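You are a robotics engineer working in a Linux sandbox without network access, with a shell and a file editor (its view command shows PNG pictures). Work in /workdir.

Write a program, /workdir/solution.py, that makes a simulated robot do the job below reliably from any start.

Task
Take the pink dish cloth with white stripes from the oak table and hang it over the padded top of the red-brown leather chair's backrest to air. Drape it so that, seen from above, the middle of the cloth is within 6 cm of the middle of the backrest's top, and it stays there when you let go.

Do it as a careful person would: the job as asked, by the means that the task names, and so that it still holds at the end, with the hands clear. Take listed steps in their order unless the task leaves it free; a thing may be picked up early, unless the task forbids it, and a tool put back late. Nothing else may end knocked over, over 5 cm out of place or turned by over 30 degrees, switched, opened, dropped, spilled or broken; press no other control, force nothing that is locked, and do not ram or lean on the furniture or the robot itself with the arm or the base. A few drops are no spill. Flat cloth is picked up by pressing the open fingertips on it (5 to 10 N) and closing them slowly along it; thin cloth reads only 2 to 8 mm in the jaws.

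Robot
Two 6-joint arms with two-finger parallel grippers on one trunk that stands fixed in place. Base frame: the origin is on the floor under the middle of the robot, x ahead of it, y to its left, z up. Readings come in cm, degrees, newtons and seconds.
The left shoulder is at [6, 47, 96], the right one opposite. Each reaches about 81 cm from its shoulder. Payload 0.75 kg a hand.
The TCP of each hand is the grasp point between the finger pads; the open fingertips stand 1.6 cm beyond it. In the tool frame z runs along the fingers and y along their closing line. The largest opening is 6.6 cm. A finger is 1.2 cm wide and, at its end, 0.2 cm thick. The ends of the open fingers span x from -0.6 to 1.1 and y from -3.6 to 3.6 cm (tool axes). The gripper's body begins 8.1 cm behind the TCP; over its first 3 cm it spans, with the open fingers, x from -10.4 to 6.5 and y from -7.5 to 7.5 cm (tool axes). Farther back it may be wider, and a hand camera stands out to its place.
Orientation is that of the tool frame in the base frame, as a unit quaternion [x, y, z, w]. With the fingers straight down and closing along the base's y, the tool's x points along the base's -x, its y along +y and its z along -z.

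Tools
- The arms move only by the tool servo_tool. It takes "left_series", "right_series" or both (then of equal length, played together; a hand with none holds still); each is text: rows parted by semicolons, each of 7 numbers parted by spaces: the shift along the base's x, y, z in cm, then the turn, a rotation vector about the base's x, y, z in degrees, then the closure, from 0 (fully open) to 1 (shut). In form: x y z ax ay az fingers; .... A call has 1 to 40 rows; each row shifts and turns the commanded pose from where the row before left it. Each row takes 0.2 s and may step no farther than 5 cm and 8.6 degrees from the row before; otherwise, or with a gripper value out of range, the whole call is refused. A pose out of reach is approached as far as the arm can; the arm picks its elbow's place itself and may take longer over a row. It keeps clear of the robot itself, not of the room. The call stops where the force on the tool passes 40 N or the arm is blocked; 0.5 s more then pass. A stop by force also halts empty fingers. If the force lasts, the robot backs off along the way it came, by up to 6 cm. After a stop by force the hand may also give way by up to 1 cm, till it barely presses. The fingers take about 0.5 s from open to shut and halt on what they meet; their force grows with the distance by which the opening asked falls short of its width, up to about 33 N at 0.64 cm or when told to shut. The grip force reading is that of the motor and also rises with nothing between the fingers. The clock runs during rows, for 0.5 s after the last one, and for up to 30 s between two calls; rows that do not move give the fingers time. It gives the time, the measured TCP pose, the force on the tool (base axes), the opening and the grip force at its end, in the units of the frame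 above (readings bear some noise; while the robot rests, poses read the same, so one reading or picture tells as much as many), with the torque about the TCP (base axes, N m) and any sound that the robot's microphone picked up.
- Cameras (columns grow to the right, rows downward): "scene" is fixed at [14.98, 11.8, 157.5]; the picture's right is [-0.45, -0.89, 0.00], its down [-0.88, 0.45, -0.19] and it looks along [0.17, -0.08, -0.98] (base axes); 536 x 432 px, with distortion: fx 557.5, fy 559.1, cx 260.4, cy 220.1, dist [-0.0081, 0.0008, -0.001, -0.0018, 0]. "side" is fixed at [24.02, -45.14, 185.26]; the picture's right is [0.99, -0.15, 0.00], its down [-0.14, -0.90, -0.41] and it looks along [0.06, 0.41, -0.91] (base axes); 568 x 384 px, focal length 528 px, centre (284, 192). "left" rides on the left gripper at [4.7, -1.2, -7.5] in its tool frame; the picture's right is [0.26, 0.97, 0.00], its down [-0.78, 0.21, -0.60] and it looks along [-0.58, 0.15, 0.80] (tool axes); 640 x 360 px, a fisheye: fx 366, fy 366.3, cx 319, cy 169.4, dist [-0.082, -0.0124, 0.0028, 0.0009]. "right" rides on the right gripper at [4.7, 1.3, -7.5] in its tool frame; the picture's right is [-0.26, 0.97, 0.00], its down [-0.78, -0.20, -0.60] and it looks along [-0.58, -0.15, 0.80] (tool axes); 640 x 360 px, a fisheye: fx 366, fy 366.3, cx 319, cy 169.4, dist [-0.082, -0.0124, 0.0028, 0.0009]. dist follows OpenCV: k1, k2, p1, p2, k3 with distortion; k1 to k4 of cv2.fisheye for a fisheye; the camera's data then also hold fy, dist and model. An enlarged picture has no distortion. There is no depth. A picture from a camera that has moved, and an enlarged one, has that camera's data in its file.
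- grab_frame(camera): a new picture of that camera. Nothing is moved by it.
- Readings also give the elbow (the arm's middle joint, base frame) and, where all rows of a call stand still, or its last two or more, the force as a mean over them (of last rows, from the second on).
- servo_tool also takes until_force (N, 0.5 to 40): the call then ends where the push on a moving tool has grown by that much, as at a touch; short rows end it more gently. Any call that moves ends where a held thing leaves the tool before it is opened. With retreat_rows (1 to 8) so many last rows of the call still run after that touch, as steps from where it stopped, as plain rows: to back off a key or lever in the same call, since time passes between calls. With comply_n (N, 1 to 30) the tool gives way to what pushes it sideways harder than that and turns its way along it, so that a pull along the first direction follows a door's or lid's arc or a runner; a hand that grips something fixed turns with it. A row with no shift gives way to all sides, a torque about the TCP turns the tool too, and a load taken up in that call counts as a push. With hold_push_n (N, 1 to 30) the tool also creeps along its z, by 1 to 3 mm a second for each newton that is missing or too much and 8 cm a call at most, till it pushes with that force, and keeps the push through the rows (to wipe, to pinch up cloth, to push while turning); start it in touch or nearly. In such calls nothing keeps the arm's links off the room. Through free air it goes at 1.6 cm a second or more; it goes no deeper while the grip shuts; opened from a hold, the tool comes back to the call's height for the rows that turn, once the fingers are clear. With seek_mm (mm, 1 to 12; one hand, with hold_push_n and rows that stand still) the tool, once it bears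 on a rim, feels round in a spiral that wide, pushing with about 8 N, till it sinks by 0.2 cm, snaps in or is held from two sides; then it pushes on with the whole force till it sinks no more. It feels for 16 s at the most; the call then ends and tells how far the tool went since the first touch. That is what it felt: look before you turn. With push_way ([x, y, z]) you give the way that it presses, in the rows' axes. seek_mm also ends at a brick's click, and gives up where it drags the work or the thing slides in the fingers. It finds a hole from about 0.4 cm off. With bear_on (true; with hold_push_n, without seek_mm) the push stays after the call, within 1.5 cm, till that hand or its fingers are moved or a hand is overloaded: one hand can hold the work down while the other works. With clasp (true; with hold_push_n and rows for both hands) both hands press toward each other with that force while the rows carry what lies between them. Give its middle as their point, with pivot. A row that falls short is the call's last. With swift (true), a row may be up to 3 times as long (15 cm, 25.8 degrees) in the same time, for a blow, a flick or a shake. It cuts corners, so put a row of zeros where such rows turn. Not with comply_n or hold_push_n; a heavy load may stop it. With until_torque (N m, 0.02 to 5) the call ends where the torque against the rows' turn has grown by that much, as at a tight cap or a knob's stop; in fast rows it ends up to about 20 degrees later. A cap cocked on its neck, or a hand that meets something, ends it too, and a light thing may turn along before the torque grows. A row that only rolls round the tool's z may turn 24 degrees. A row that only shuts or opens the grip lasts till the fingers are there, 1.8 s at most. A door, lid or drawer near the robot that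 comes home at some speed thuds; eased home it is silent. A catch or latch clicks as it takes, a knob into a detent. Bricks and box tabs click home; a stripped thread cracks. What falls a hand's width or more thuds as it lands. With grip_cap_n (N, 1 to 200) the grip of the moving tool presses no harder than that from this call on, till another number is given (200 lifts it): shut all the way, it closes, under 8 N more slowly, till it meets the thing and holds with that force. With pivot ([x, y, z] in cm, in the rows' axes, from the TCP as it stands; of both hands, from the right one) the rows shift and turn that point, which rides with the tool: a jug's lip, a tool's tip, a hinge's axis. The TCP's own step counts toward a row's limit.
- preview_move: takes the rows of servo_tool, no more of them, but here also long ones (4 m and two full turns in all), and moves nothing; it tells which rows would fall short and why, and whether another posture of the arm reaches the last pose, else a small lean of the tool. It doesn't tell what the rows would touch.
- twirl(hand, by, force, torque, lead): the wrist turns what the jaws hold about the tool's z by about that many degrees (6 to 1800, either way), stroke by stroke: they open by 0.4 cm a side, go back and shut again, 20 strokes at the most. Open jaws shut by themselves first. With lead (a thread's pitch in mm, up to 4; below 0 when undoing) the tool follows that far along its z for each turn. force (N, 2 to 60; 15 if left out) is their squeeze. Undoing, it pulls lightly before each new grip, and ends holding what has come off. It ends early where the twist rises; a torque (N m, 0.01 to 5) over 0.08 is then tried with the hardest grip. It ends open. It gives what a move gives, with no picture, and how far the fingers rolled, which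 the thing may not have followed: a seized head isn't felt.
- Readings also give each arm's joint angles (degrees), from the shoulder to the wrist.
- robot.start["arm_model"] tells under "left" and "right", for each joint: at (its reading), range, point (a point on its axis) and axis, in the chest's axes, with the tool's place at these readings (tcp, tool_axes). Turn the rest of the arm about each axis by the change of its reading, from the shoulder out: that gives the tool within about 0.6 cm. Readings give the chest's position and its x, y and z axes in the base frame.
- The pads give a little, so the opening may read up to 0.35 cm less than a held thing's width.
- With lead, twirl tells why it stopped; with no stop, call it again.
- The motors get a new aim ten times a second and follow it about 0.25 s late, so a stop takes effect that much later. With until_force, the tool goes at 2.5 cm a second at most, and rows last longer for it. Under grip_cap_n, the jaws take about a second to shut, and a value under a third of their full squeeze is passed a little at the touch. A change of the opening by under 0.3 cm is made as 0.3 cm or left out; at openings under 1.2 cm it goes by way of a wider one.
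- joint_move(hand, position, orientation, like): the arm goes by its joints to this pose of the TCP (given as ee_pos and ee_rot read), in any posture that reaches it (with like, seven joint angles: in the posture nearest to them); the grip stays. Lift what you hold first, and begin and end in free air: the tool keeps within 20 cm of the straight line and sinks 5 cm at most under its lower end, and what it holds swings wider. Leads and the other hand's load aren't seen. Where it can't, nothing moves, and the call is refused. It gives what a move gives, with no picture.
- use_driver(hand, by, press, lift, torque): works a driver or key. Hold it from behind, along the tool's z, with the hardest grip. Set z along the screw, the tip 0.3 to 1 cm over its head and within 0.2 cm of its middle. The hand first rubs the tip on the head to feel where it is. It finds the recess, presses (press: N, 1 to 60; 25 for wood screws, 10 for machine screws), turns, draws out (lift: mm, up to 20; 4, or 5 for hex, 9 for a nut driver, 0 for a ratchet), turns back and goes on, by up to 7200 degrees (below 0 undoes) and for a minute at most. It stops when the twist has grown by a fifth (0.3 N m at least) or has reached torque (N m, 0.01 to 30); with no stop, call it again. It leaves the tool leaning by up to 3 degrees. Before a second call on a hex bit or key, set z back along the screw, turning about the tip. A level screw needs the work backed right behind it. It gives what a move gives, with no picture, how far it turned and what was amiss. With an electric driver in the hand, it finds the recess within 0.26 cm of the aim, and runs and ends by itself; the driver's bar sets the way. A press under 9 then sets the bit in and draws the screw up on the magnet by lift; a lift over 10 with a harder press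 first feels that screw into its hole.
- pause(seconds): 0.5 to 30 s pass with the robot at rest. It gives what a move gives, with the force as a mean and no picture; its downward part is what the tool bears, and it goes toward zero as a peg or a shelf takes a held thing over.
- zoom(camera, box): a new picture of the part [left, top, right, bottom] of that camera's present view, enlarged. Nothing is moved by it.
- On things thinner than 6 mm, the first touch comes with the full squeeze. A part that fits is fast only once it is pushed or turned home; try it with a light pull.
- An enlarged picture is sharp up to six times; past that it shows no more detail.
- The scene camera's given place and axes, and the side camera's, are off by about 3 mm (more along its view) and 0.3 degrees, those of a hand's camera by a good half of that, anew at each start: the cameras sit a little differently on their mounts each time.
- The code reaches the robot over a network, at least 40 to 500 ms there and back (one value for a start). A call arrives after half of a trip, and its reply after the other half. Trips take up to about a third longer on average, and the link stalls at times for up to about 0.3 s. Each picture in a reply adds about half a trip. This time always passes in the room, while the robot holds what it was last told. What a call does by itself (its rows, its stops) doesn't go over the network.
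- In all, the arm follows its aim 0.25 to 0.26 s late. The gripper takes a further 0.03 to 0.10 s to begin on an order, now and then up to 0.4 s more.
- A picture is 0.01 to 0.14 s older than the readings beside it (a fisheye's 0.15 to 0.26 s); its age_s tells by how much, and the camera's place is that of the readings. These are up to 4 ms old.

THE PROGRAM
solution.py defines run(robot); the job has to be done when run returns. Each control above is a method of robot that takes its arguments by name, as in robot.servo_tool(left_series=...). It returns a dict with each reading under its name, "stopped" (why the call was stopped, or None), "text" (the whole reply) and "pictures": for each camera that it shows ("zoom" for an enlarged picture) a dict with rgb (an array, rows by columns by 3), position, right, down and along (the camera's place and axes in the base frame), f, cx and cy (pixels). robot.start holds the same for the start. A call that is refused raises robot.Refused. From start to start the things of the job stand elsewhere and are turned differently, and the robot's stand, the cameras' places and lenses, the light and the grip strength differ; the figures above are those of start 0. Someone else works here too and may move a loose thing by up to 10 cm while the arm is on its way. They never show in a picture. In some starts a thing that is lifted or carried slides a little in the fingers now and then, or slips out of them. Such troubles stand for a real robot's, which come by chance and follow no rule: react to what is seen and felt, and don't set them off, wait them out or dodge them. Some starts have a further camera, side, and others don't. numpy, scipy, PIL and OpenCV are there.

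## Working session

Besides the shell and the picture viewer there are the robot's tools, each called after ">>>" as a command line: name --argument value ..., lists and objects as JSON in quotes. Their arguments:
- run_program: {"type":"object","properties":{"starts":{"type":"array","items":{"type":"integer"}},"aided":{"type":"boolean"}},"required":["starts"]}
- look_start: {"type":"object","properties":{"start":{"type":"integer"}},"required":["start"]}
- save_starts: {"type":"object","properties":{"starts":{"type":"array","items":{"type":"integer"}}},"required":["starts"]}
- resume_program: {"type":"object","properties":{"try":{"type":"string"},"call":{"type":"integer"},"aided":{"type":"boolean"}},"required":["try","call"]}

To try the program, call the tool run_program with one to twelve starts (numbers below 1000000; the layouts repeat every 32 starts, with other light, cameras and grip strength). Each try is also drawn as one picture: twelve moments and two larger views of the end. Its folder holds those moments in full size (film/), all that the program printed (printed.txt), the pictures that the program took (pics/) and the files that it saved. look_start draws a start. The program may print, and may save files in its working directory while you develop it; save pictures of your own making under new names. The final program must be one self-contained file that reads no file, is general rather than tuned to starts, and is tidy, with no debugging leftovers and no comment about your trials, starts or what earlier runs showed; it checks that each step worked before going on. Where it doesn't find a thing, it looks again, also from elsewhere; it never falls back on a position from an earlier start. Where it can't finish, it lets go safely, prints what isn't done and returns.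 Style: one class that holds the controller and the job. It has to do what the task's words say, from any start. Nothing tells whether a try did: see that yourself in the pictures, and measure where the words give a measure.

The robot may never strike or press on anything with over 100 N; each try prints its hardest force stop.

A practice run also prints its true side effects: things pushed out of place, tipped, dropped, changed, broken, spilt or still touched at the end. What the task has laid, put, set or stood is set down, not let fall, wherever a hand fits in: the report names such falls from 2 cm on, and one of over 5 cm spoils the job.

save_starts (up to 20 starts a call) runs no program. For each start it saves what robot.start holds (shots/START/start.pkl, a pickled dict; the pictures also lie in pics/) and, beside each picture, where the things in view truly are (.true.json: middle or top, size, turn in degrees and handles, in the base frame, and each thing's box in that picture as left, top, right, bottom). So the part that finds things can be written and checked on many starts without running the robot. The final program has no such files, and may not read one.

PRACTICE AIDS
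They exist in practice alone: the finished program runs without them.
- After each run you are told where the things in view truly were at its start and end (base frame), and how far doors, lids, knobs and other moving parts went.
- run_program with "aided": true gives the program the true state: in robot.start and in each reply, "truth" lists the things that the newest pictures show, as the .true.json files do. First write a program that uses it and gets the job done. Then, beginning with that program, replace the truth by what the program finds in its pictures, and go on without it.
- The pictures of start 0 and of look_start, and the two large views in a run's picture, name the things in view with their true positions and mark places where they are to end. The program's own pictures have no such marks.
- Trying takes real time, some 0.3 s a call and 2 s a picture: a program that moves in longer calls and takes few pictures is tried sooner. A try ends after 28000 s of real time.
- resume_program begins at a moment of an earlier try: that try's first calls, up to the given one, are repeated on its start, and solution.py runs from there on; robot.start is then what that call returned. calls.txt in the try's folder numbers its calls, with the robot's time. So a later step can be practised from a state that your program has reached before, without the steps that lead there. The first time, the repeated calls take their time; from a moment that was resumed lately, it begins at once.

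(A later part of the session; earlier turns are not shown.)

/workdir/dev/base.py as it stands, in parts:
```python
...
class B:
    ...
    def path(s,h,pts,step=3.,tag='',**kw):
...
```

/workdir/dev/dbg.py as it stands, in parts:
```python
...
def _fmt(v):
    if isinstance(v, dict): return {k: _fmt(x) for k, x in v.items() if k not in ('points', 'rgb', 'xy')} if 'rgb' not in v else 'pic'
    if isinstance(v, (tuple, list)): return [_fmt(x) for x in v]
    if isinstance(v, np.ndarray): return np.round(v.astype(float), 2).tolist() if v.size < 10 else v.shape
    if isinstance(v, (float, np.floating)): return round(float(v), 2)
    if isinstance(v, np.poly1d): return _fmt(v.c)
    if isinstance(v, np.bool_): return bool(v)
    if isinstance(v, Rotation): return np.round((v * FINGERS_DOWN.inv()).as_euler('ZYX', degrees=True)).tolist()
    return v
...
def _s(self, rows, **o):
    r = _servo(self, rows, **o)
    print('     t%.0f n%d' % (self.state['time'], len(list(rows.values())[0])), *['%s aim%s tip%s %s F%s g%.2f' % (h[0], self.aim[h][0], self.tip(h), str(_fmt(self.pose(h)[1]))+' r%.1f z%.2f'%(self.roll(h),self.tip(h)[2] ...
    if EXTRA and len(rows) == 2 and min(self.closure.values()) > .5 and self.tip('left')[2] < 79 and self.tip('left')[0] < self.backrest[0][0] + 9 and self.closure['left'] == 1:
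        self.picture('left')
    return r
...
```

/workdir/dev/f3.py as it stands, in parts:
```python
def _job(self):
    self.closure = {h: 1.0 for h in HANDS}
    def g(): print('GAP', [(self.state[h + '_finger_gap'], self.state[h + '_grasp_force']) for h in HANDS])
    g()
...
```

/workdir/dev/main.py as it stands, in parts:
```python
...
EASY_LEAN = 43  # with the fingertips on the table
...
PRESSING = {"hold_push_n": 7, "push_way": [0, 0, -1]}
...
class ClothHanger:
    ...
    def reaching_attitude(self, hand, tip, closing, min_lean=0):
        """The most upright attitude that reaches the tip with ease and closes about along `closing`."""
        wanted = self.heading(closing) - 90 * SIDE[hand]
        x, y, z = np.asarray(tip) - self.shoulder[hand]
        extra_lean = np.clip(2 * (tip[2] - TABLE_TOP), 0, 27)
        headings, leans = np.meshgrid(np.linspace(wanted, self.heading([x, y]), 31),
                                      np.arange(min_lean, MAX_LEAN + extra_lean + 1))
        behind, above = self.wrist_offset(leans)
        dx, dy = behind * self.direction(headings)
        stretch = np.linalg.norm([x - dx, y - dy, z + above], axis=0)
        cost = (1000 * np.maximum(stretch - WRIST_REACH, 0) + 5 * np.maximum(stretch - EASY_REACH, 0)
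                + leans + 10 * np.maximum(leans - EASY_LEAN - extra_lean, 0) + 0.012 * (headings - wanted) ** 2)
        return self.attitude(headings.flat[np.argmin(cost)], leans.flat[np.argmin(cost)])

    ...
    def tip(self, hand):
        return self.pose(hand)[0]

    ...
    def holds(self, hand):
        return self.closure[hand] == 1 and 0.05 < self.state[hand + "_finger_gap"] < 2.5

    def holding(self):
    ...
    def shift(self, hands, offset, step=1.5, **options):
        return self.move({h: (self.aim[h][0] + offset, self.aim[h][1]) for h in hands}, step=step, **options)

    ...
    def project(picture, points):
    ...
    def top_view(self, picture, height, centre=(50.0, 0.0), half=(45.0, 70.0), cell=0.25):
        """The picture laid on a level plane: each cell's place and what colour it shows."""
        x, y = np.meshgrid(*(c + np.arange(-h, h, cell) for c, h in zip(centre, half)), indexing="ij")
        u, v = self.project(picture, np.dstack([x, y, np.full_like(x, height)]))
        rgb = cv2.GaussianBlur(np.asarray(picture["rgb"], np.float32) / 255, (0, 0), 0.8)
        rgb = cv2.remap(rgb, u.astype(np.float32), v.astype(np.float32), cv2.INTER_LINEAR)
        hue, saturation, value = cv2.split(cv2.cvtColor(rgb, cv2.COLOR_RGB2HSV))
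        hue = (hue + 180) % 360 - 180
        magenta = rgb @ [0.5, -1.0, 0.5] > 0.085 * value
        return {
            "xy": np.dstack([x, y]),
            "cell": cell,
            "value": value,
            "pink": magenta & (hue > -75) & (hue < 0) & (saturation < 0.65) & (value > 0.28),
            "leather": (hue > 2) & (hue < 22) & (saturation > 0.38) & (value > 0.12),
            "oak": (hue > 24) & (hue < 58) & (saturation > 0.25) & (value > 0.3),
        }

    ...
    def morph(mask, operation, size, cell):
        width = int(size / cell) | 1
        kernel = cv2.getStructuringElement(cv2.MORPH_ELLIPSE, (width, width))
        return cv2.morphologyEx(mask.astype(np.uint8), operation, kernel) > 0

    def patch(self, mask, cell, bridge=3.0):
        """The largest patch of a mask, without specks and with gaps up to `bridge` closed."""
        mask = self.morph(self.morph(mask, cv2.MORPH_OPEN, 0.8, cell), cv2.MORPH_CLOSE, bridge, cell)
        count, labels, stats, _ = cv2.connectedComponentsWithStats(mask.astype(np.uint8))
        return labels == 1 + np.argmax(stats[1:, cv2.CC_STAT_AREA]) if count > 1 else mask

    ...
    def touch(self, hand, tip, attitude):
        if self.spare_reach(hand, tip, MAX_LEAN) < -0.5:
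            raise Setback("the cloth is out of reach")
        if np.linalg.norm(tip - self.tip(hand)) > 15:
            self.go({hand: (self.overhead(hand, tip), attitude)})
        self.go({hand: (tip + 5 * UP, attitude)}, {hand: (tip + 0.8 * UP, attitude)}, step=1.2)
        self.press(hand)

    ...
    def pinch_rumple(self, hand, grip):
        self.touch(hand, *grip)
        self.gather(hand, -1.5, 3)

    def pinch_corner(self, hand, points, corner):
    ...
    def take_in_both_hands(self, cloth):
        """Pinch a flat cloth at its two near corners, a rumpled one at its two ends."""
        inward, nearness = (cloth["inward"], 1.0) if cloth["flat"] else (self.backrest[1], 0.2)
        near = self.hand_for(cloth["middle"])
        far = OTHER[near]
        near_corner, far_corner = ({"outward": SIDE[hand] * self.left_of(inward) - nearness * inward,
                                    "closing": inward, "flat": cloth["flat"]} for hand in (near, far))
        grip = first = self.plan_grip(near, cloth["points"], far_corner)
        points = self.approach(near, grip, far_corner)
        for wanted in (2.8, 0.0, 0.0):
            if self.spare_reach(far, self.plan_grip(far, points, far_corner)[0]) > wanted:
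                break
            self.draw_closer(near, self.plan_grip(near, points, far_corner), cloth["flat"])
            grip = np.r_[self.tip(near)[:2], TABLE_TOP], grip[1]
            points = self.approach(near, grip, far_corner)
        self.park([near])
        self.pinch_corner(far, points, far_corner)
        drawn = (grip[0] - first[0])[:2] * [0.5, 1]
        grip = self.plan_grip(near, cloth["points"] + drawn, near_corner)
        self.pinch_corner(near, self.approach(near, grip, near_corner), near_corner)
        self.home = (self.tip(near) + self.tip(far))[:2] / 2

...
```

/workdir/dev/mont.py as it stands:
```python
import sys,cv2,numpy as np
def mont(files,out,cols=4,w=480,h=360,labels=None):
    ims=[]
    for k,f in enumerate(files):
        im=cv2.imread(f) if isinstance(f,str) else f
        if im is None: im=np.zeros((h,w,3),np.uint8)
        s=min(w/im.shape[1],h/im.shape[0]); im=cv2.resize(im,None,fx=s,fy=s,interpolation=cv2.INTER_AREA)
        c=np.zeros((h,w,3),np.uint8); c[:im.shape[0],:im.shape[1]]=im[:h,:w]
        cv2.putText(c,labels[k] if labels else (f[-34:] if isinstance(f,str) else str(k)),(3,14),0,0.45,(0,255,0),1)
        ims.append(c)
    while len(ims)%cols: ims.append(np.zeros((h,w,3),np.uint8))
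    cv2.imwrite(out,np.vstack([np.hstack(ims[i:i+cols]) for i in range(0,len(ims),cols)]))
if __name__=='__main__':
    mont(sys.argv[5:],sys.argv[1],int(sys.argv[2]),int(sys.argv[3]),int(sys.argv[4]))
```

View /workdir/dev/m.png

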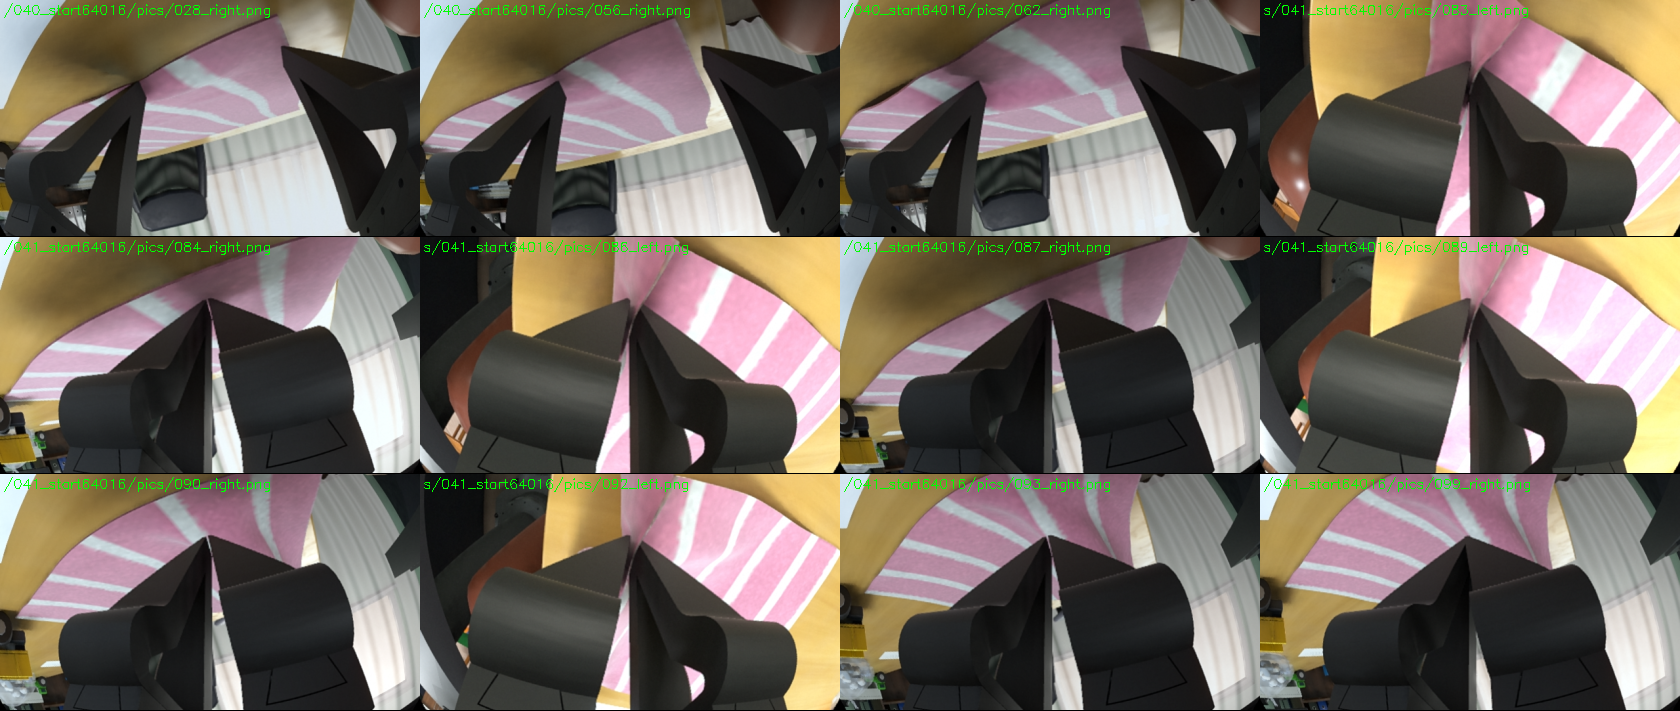

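```bash
cd /workdir && cut -c1-150 runs/040_start64010/log.txt | grep -v " n4 " | sed -n 10,72p; python3 dev/mont.py dev/m.png 3 520 293 $(ls runs/040_start64010/pics/*_right.png | tail -4) $(ls runs/040_start64010/film/*.png | sed -n '6p;8p')
```

```text
   find_cloth = {'middle': [60.5, 21.5], 'flat': True, 'seen from': [35.13, 33.95, 117.5], 'inward': [1.0, 0.0]}
   survey = {'middle': [60.5, 21.5], 'flat': True, 'seen from': [35.13, 33.95, 117.5], 'inward': [1.0, 0.0]}
>> take_in_both_hands [{'middle': [60.5, 21.5], 'flat': True, 'seen from': [35.13, 33.95, 117.5], 'inward': [1.0, 0.0]}]
   plan_grip = [[53.0, 10.0, 76.0], [-80.0, -14.0, -0.0]]
     t12 n16 l aim[51.7 16.9 82. ] tip[51.7 17.  82.9] [-79.0, -14.0, -1.0] r-1.3 z82.88 F[ 4. -1.  5.] g6.60  
     pic left
   plan_grip = [[52.05, 9.35, 76.0], [-82.0, -13.0, 0.0]]
   plan_grip = [[51.9, 10.7, 76.0], [59.0, -48.0, 0.0]]
   plan_grip = [[52.05, 9.35, 76.0], [-82.0, -13.0, 0.0]]
>> draw_closer ['left', [[52.05, 9.35, 76.0], [-82.0, -13.0, 0.0]], True]
     t15 n11 l aim[52.1  9.4 76.8] tip[51.8  9.7 77.3] [-81.0, -13.0, -1.0] r-1.5 z77.28 F[2. 0. 5.] g6.60  
     t20 n8 l aim[48.8  7.3 74.8] tip[49.8  7.8 76.3] [-81.0, -14.0, -0.0] r-0.4 z76.32 F[ 21. -11.  12.] g6.54 PUSH 
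     t22 n5 l aim[48.8  7.3 81.8] tip[47.9  8.2 79.3] [-81.0, -11.0, -3.0] r-3.3 z79.27 F[-2.  2. -8.] g6.60  
     t23 n3 l aim[46.6 15.  82. ] tip[45.9 15.3 80.6] [-79.0, -12.0, -3.0] r-2.8 z80.61 F[ 17. -13.  -5.] g6.60  
     pic left
   plan_grip = [[48.26, 7.8, 76.0], [-87.0, -6.0, 0.0]]
   plan_grip = [[48.41, 8.25, 76.0], [71.0, -43.0, -0.0]]
     t27 n15 l aim[ 28.  42. 100.] tip[ 28.3  41.9 100.6] [-31.0, 0.0, -1.0] r-1.4 z100.55 F[12. -3.  3.] g6.60  
>> pinch_corner ['right', (7075, 2), {'outward': [-1.0, -1.0], 'closing': [1.0, 0.0], 'flat': True}]
   plan_grip = [[48.41, 8.25, 76.0], [71.0, -43.0, -0.0]]
     t31 n17 r aim[45.5  4.4 94. ] tip[45.4  4.  93.6] [71.0, -43.0, 1.0] r0.9 z93.59 F[-16. -17.  -3.] g6.60  
     t35 n16 r aim[48.4  8.3 76.8] tip[48.   7.8 76.5] [71.0, -42.0, 1.0] r1.0 z76.52 F[-16. -18.   7.] g6.60  
     t38 n6 r aim[48.4  8.3 75.3] tip[48.5  8.4 76.8] [65.0, -44.0, 10.0] r6.9 z76.78 F[-18. -17.  13.] g6.58 PUSH 
     t40 n6 r aim[48.4  8.3 75.4] tip[48.8  8.8 76.9] [76.0, -45.0, -8.0] r-5.4 z76.88 F[ 7.  4. 13.] g6.60 PUSH 
   find_level = 1.57
     t42 n6 r aim[48.4  8.3 75.1] tip[48.6  8.6 76.6] [71.0, -45.0, -1.0] r-0.6 z76.56 F[-0. -0. 10.] g6.58 PUSH 
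     pic right
   plan_grip = [[49.38, 7.86, 76.0], [70.0, -43.0, 0.0]]
     t44 n5 r aim[48.4  8.3 81.6] tip[47.8  7.6 78.3] [71.0, -41.0, 0.0] r0.3 z78.26 F[13. 13. -9.] g6.60  
     t46 n6 r aim[49.2  7.5 76.8] tip[48.7  7.3 76.5] [70.0, -43.0, 1.0] r1.1 z76.50 F[-14. -14.   7.] g6.60  
     t49 n6 r aim[49.2  7.5 75. ] tip[49.2  7.7 76.5] [69.0, -44.0, 1.0] r0.6 z76.47 F[-8. -9. 13.] g6.60 PUSH 
     pic right
   plan_grip = [[50.41, 7.83, 76.0], [69.0, -43.0, 0.0]]
     t51 n5 r aim[49.2  7.5 81.5] tip[48.5  6.9 78.3] [69.0, -41.0, 2.0] r1.2 z78.28 F[10. 11. -9.] g6.60  
     t53 n6 r aim[50.4  7.7 76.8] tip[49.8  7.4 76.5] [69.0, -42.0, 1.0] r0.9 z76.52 F[-19. -18.   8.] g6.60  
     t56 n6 r aim[50.4  7.7 75. ] tip[50.4  7.9 76.5] [69.0, -44.0, 0.0] r0.2 z76.49 F[-3. -4. 11.] g6.60 PUSH 
     pic right
   plan_grip = [[53.09, 7.45, 76.0], [64.0, -43.0, 0.0]]
     t58 n5 r aim[50.4  7.7 81.5] tip[49.8  7.1 78.4] [69.0, -41.0, 1.0] r0.9 z78.37 F[16. 16. -9.] g6.60  
     t60 n7 r aim[53.1  7.2 76.8] tip[52.5  6.9 76.6] [64.0, -43.0, 1.0] r1.0 z76.57 F[-15. -14.   6.] g6.60  
     t64 n6 r aim[53.1  7.2 75.1] tip[53.1  7.3 76.6] [64.0, -44.0, 1.0] r0.4 z76.57 F[-6. -6. 12.] g6.60 PUSH 
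     pic right
   plan_grip = [[53.65, 7.12, 76.0], [62.0, -43.0, 0.0]]
     t69 n14 r aim[53.1  7.2 75. ] tip[53.4  7.3 76.5] [60.0, -45.0, 6.0] r4.4 z76.49 F[-6. -7. 13.] g0.20 PUSH 
     t70 n3 r aim[53.1  7.2 75. ] tip[53.4  7.3 76.5] [60.0, -45.0, 6.0] r4.4 z76.49 F[-4. -7. 14.] g0.20  
   plan_grip = [[48.68, 32.4, 76.0], [-90.0, 0.0, 0.0]]
     t73 n13 l aim[48.7 39.4 82. ] tip[48.7 39.5 83.2] [-90.0, -1.0, -1.0] r-1.4 z83.17 F[ 3. -1.  7.] g6.60  
     pic left
   plan_grip = [[49.68, 31.45, 76.0], [-90.0, 0.0, 0.0]]
>> pinch_corner ['left', (8025, 2), {'outward': [-1.0, 1.0], 'closing': [1.0, 0.0], 'flat': True}]
   plan_grip = [[49.68, 31.45, 76.0], [-90.0, 0.0, 0.0]]
     t76 n11 l aim[49.7 31.5 76.8] tip[49.7 31.7 77.7] [-90.0, -1.0, -1.0] r-1.4 z77.65 F[ 4. -1.  4.] g6.60  
     t83 n6 l aim[49.7 31.5 75. ] tip[49.8 31.7 76.5] [-90.0, -0.0, 6.0] r5.7 z76.47 F[11. -2. 14.] g6.60 PUSH 
     t85 n6 l aim[49.7 31.5 75. ] tip[49.8 31.4 76.5] [-90.0, -1.0, -7.0] r-7.1 z76.47 F[-19.   6.  16.] g6.52 PUSH 
   find_level = -0.67
     t86 n6 l aim[49.7 31.5 74.6] tip[49.9 31.4 76.1] [-90.0, -1.0, -0.0] r-0.3 z76.14 F[13. -5. 14.] g6.60 PUSH 
     t88 n6 l aim[49.7 31.5 74.7] tip[49.9 31.5 76.2] [-90.0, -1.0, 1.0] r0.8 z76.20 F[13. -5. 13.] g6.60 PUSH 
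     pic left
   plan_grip = [[49.7, 31.33, 76.0], [-90.0, 0.0, 0.0]]
     t97 n14 l aim[49.7 31.5 74.7] tip[49.8 31.4 76.2] [-90.0, -1.0, -3.0] r-3.3 z76.16 F[-1.  0. 12.] g0.36 PUSH 
     t98 n3 l aim[49.7 31.5 74.7] tip[49.8 31.4 76.2] [-90.0, -1.0, -3.0] r-3.3 z76.16 F[-1.  1. 13.] g0.36  
>> drape [True]
     t104 n26 l aim[ 49.9  30.8 106.5] tip[ 49.8  31.  106.3] [-81.0, -9.0, -2.0] r-2.0 z106.32 F[-18.   4. -11.] g0.34 r aim[ 53.3   7.9 106.5] tip[ 
```

View /workdir/dev/m.png

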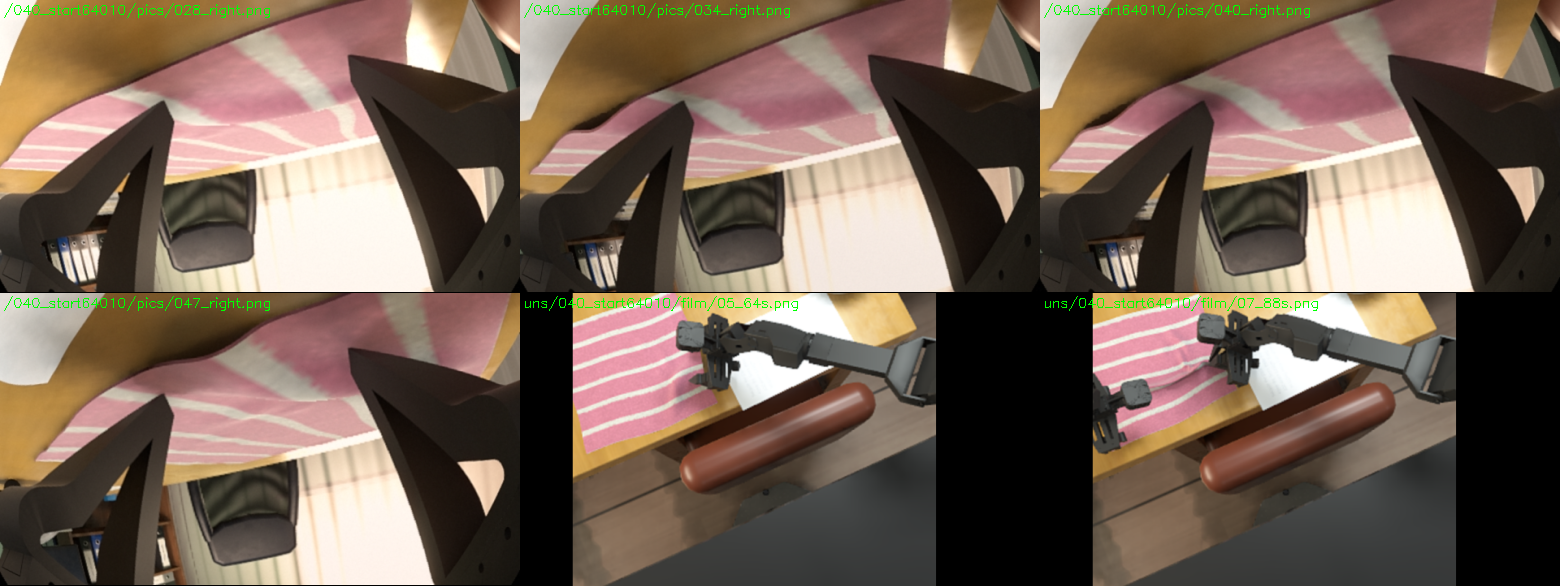

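```bash
cd /workdir && cat > dev/t9.py <<'E'
import sys, glob, numpy as np, cv2
from PIL import Image
def feats(p):
    rgb=cv2.GaussianBlur(np.asarray(Image.open(p).convert('RGB'),np.float32)/255,(0,0),0.8)
    h,s,v=cv2.split(cv2.cvtColor(rgb,cv2.COLOR_RGB2HSV)); h=(h+180)%360-180
    m=(rgb@[0.5,-1,0.5])/np.maximum(v,1e-3)
    return rgb,h,s,v,m
if __name__=='__main__':
    tiles=[]
    ps=sorted(glob.glob('runs/040_start64010/pics/*_right.png'))[1:]
    for rule in (lambda h,s,v,m:(m>0.085)&(h>-75)&(h<0)&(s<.65)&(v>.28), lambda h,s,v,m:(m>0.06)&(h>-75)&(h<12)&(s<.6)&(v>.25)):
      for p in ps:
        rgb,h,s,v,m=feats(p); k=rule(h,s,v,m)
        o=rgb.copy(); o[k]=0.6*o[k]+[0,0.4,0.0]
        tiles.append(cv2.resize((o*255).astype(np.uint8),(420,236)))
    Image.fromarray(np.vstack([np.hstack(tiles[:4]),np.hstack(tiles[4:])])).save('dev/m.png')
    rgb,h,s,v,m=feats(ps[2])
    for name,(x,y) in dict(edge=(520,30),edge2=(480,20),mid=(330,70),dark=(300,140),far=(330,180),oak=(200,40),oakshadow=(120,110),oakglare=(570,40),leather=(625,25),stripe=(380,60)).items(): print(name,np.round([h[y,x],s[y,x],v[y,x],m[y,x]],2))
E
python3 dev/t9.py
```

```text
edge [3.01 0.38 0.56 0.17]
edge2 [3.55 0.38 0.54 0.17]
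mid [-1.02  0.33  0.66  0.17]
dark [2.084e+01 1.300e-01 7.200e-01 2.000e-02]
far [18.53  0.18  0.86  0.03]
oak [34.15  0.67  0.44 -0.05]
oakshadow [34.02  0.62  0.44 -0.04]
oakglare [34.11  0.59  0.59 -0.04]
leather [19.56  0.46  0.5   0.08]
stripe [10.01  0.27  0.64  0.09]
```

View /workdir/dev/m.png

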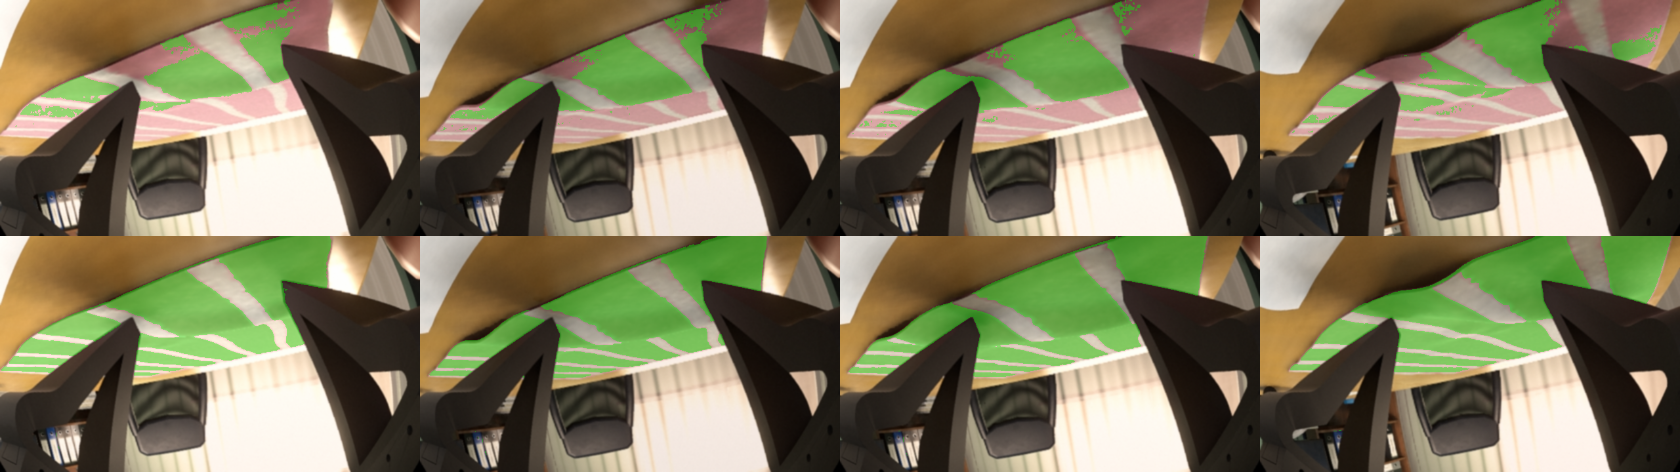

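```bash
cd /workdir && cat > dev/t10.py <<'E'
import sys, glob, json, numpy as np, cv2
sys.path.insert(0,'/workdir/dev')
import main as M
from t9 import feats
def load(p):
    d=json.load(open(p[:-4]+'.json')); return {k:(np.array(v) if isinstance(v,list) else v) for k,v in d.items()}
rows=[]
for d in sorted(glob.glob('shots/*')):
    T={}
    for f in glob.glob(d+'/pics/*.true.json'):
        t=json.load(open(f)); t=t if isinstance(t,list) else t.get('things',t)
        T.update({x['name']:x for x in t})
    if 'dish cloth' not in T: continue
    c=np.array(T['dish cloth']['centre'])
    for cam in('scene','side','left'):
        p=d+'/pics/000_%s.png'%cam
        try: P=load(p)
        except FileNotFoundError: continue
        rgb,h,s,v,m=feats(p)
        def samp(c0,hx,hy,z):
            x,y=np.meshgrid(np.arange(-hx,hx,.3),np.arange(-hy,hy,.3))
            u,w=M.ClothHanger.project(P,np.c_[x.ravel()+c0[0],y.ravel()+c0[1],np.full(x.size,z)])
            u=np.round(u).astype(int);w=np.round(w).astype(int); k=(u>=0)&(w>=0)&(u<h.shape[1])&(w<h.shape[0])
            return np.c_[h[w[k],u[k]],s[w[k],u[k]],v[w[k],u[k]],m[w[k],u[k]]]
        a=samp(c,12,12,76); a=a[(a[:,3]>.085)&(a[:,2]>.35)]
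        b=samp(c+[-30.9,-25.9,0],3.5,20,76); b=b[(b[:,3]>.085)&(b[:,2]>.28)]
        if len(a)<200: continue
        bl=b[b[:,1]<.65]
        rows.append((np.median(a[:,0]),d[6:],cam,'pink h50/98',np.percentile(a[:,0],[50,98]).round(),'s50/98',np.percentile(a[:,1],[50,98]).round(2),'m',np.median(a[:,3]).round(2),
          *(('leather h2/50',np.percentile(b[:,0],[2,50]).round(),'s5/50',np.percentile(b[:,1],[5,50]).round(2)) if len(b)>50 else ())))
rows.sort(key=lambda r:r[0]); print(len(rows))
for r in rows[:6]+rows[10:-16:12]+rows[-16:]: print(*r[1:])
E
python3 dev/t10.py
```

```text
180
18 side pink h50/98 [-48. -44.] s50/98 [0.1  0.11] m 0.09 leather h2/50 [11. 14.] s5/50 [0.28 0.35]
64006 side pink h50/98 [-45. -38.] s50/98 [0.1  0.11] m 0.09 leather h2/50 [14. 16.] s5/50 [0.36 0.4 ]
64014 side pink h50/98 [-43. -31.] s50/98 [0.13 0.17] m 0.11 leather h2/50 [12. 15.] s5/50 [0.36 0.42]
7 side pink h50/98 [-42. -39.] s50/98 [0.17 0.19] m 0.14 leather h2/50 [ 7. 11.] s5/50 [0.35 0.47]
10 side pink h50/98 [-37. -35.] s50/98 [0.3  0.31] m 0.24 leather h2/50 [-0. 11.] s5/50 [0.27 0.47]
335 side pink h50/98 [-36. -31.] s50/98 [0.15 0.17] m 0.12 leather h2/50 [ 5. 10.] s5/50 [0.23 0.32]
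332 side pink h50/98 [-31. -28.] s50/98 [0.21 0.25] m 0.16 leather h2/50 [ 9. 12.] s5/50 [0.38 0.44]
328 left pink h50/98 [-27. -25.] s50/98 [0.29 0.31] m 0.21
17 scene pink h50/98 [-25. -23.] s50/98 [0.32 0.33] m 0.22 leather h2/50 [ 9. 13.] s5/50 [0.27 0.42]
13 scene pink h50/98 [-24. -22.] s50/98 [0.32 0.33] m 0.22 leather h2/50 [ 9. 14.] s5/50 [0.3  0.45]
10 left pink h50/98 [-22. -19.] s50/98 [0.3  0.34] m 0.2
19 left pink h50/98 [-21. -15.] s50/98 [0.29 0.34] m 0.2
327 left pink h50/98 [-19. -15.] s50/98 [0.32 0.36] m 0.21
64014 left pink h50/98 [-18. -14.] s50/98 [0.31 0.34] m 0.2
332 left pink h50/98 [-17. -12.] s50/98 [0.29 0.32] m 0.19
12 side pink h50/98 [-16.  -6.] s50/98 [0.38 0.39] m 0.24 leather h2/50 [10. 12.] s5/50 [0.29 0.49]
334 side pink h50/98 [-15.  -9.] s50/98 [0.28 0.3 ] m 0.17 leather h2/50 [11. 13.] s5/50 [0.44 0.51]
9 left pink h50/98 [-14.  -5.] s50/98 [0.35 0.38] m 0.22
4 left pink h50/98 [-12.  -2.] s50/98 [0.36 0.39] m 0.21
337 side pink h50/98 [-10.  -3.] s50/98 [0.23 0.25] m 0.13 leather h2/50 [13. 14.] s5/50 [0.42 0.54]
64002 scene pink h50/98 [-10.   2.] s50/98 [0.36 0.37] m 0.21 leather h2/50 [13. 14.] s5/50 [0.39 0.57]
64001 left pink h50/98 [-9.  4.] s50/98 [0.4  0.43] m 0.23
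64000 side pink h50/98 [-9.  2.] s50/98 [0.38 0.39] m 0.22 leather h2/50 [12. 14.] s5/50 [0.36 0.56]
64002 side pink h50/98 [-9. -4.] s50/98 [0.22 0.27] m 0.13 leather h2/50 [14. 16.] s5/50 [0.45 0.52]
320 scene pink h50/98 [-8.  3.] s50/98 [0.36 0.37] m 0.21 leather h2/50 [14. 15.] s5/50 [0.49 0.59]
331 side pink h50/98 [-8. -1.] s50/98 [0.25 0.28] m 0.14 leather h2/50 [14. 15.] s5/50 [0.44 0.52]
64009 left pink h50/98 [-8.  3.] s50/98 [0.34 0.36] m 0.19
2 side pink h50/98 [-7. -1.] s50/98 [0.25 0.28] m 0.14 leather h2/50 [11. 13.] s5/50 [0.29 0.37]
64018 side pink h50/98 [-7. -3.] s50/98 [0.22 0.25] m 0.12 leather h2/50 [13. 15.] s5/50 [0.39 0.5 ]
64001 side pink h50/98 [-7.  3.] s50/98 [0.32 0.34] m 0.18 leather h2/50 [13. 14.] s5/50 [0.48 0.56]
64001 scene pink h50/98 [-7.  6.] s50/98 [0.39 0.41] m 0.22 leather h2/50 [12. 14.] s5/50 [0.41 0.6 ]
64010 side pink h50/98 [-7. -4.] s50/98 [0.17 0.2 ] m 0.1 leather h2/50 [15. 17.] s5/50 [0.43 0.46]
16 side pink h50/98 [-3.  6.] s50/98 [0.32 0.35] m 0.17 leather h2/50 [13. 15.] s5/50 [0.52 0.58]
4 side pink h50/98 [-3.  5.] s50/98 [0.25 0.27] m 0.13 leather h2/50 [13. 15.] s5/50 [0.4  0.57]
320 side pink h50/98 [-1.  4.] s50/98 [0.22 0.23] m 0.11 leather h2/50 [16. 18.] s5/50 [0.44 0.52]
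```

```bash
cd /workdir && cp dev/main.py dev/main_v5.py && python3 - <<'E'
s=open('dev/main.py').read()
def rep(old,new,n=1):
    global s
    assert s.count(old)==n,(old,s.count(old))
    s=s.replace(old,new)
rep('''        magenta = rgb @ [0.5, -1.0, 0.5] > 0.085 * value
''','''        rosy = (rgb @ [0.5, -1.0, 0.5] > 0.085 * value) & (hue > -75) & (value > 0.28)
        rosy &= saturation < np.where(hue < 0, 0.65, 0.5)
        sample = hue[self.morph(rosy & (hue < 8), cv2.MORPH_OPEN, 1.0, cell)]
        # Warm light brings the hue of the cloth close to that of the leather, so the divide goes with it.
        pink = rosy & (hue < (max(11 + 0.55 * np.percentile(sample, 25), 0) if len(sample) else 0))
''')
rep('''            "pink": magenta & (hue > -75) & (hue < 0) & (saturation < 0.65) & (value > 0.28),
            "leather": (hue > 2) & (hue < 22) & (saturation > 0.38) & (value > 0.12),
''','''            "pink": pink,
            "leather": ~pink & (hue > 2) & (hue < 22) & (saturation > 0.38) & (value > 0.12),
''')
rep('''        return self.closure[hand] == 1 and 0.05 < self.state[hand + "_finger_gap"] < 2.5
''','''        squeezing = self.closure[hand] == 1 and self.state[hand + "_grasp_force"] > 8
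        return squeezing and 0.05 < self.state[hand + "_finger_gap"] < 2.5
''')
rep('''+ leans + 10 * np.maximum(leans - EASY_LEAN - extra_lean, 0) + 0.012 * (headings - wanted) ** 2)''','''+ leans + np.maximum(leans - EASY_LEAN - extra_lean, 0) + 0.02 * (headings - wanted) ** 2)''')
rep('''        self.touch(hand, *grip)
        self.shift([hand], (goal - self.tip(hand)) * [1, 1, 0], step=0.5, **PRESSING)
''','''        inset = np.r_[self.backrest[1], 0.0]  # a fingertip on the bare table would hold the hand back
        self.touch(hand, grip[0] + inset, grip[1])
        for least in (0.0, 1.5):
            way = (goal + inset - self.tip(hand)) * [1, 1, 0]
            if np.linalg.norm(way) > least:
                self.shift([hand], way, step=0.5, **PRESSING)
''')
rep('''(2.8, 0.0, 0.0)''','''(2.8, 0.3, 0.0)''')
open('dev/main.py','w').write(s)
d=open('dev/dbg.py').read()
d=d.replace("F%s g%.2f' %","F%s g%.2f/%.0fN' %").replace("self.state[h + '_finger_gap']) for h","self.state[h + '_finger_gap'], self.state[h + '_grasp_force']) for h").replace("('points', 'rgb', 'xy')","('points', 'rgb', 'xy', 'seen from')")
open('dev/dbg.py','w').write(d)
E
cat > dev/t11.py <<'E'
import sys, glob, json, numpy as np, cv2
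from PIL import Image
sys.path.insert(0,'/workdir/dev')
import main as M, main_v5 as O
def load(p):
    d=json.load(open(p[:-4]+'.json')); d={k:(np.array(v) if isinstance(v,list) else v) for k,v in d.items()}
    d['rgb']=np.array(Image.open(p).convert('RGB')); return d
n=M.ClothHanger.__new__(M.ClothHanger); o=O.ClothHanger.__new__(O.ClothHanger)
ps=[p for r in('018','036','040') for p in sorted(glob.glob('runs/%s_*/pics/*.png'%r)) if '/000_' not in p]+glob.glob('shots/*/pics/000_s*.png')
R=[]
for p in ps:
    P=load(p)
    if P['position'][2]<100: a=(76,(P['position']+9*P['along'])[:2],(14,14),0.15)
    else: a=(76,(50,10),(38,38),0.25)
    A=o.top_view(P,*a);B=n.top_view(P,*a); c=a[3]
    ma,mb=o.patch(A['pink'],c),n.patch(B['pink'],c)
    im=np.dstack([B['value']]*3)*0.7; im[ma&mb]+=[0,.3,0]; im[mb&~ma]+=[.3,0,0]; im[ma&~mb]+=[0,0,.3]
    im=cv2.resize((im*255).astype(np.uint8),(260,260)); cv2.putText(im,p.replace('pics/','')[5:-4],(2,12),0,.38,(255,255,0))
    R.append(((ma^mb).sum()/max(1,(ma|mb).sum()),p,im))
R.sort(key=lambda r:-r[0]); print(len(R),[round(r[0],2) for r in R[:30]])
Image.fromarray(np.vstack([np.hstack([r[2] for r in R[k*6:k*6+6]]) for k in range(3)])).save('dev/m.png')
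E
python3 dev/t11.py
```

```text
447 [np.float64(0.72), np.float64(0.48), np.float64(0.47), np.float64(0.43), np.float64(0.37), np.float64(0.17), np.float64(0.16), np.float64(0.16), np.float64(0.15), np.float64(0.12), np.float64(0.11), np.float64(0.1), np.float64(0.09), np.float64(0.08), np.float64(0.07), np.float64(0.05), np.float64(0.05), np.float64(0.05), np.float64(0.04), np.float64(0.04), np.float64(0.04), np.float64(0.04), np.float64(0.04), np.float64(0.04), np.float64(0.04), np.float64(0.04), np.float64(0.04), np.float64(0.04), np.float64(0.03), np.float64(0.03)]
```

View /workdir/dev/m.png

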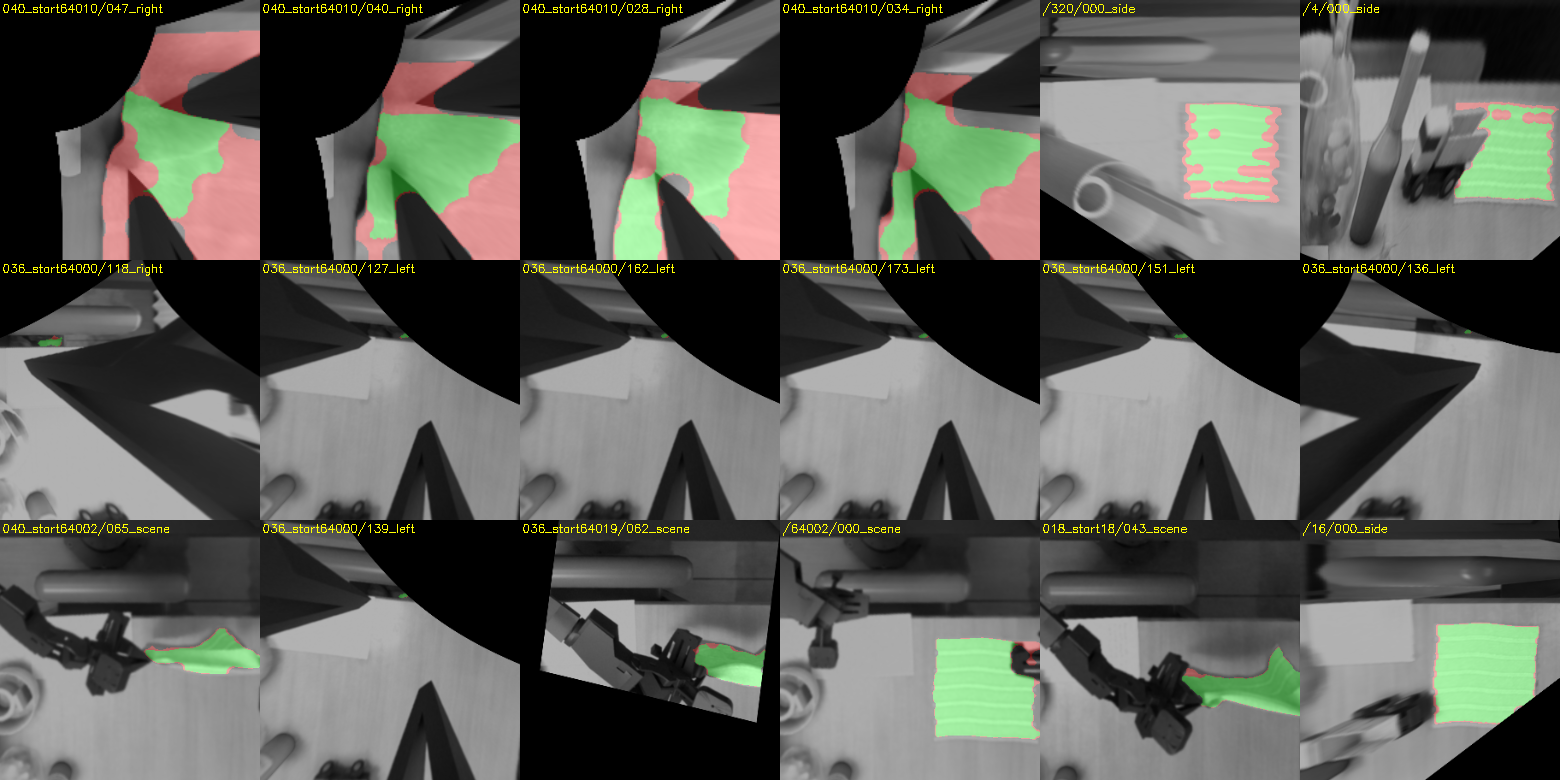

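```bash
cd /workdir && awk 'length>120{print FILENAME": "FNR}' dev/main.py; cat dev/main.py dev/dbg.py > solution.py; python3 -c "import solution"
```

```text
(no output)
```

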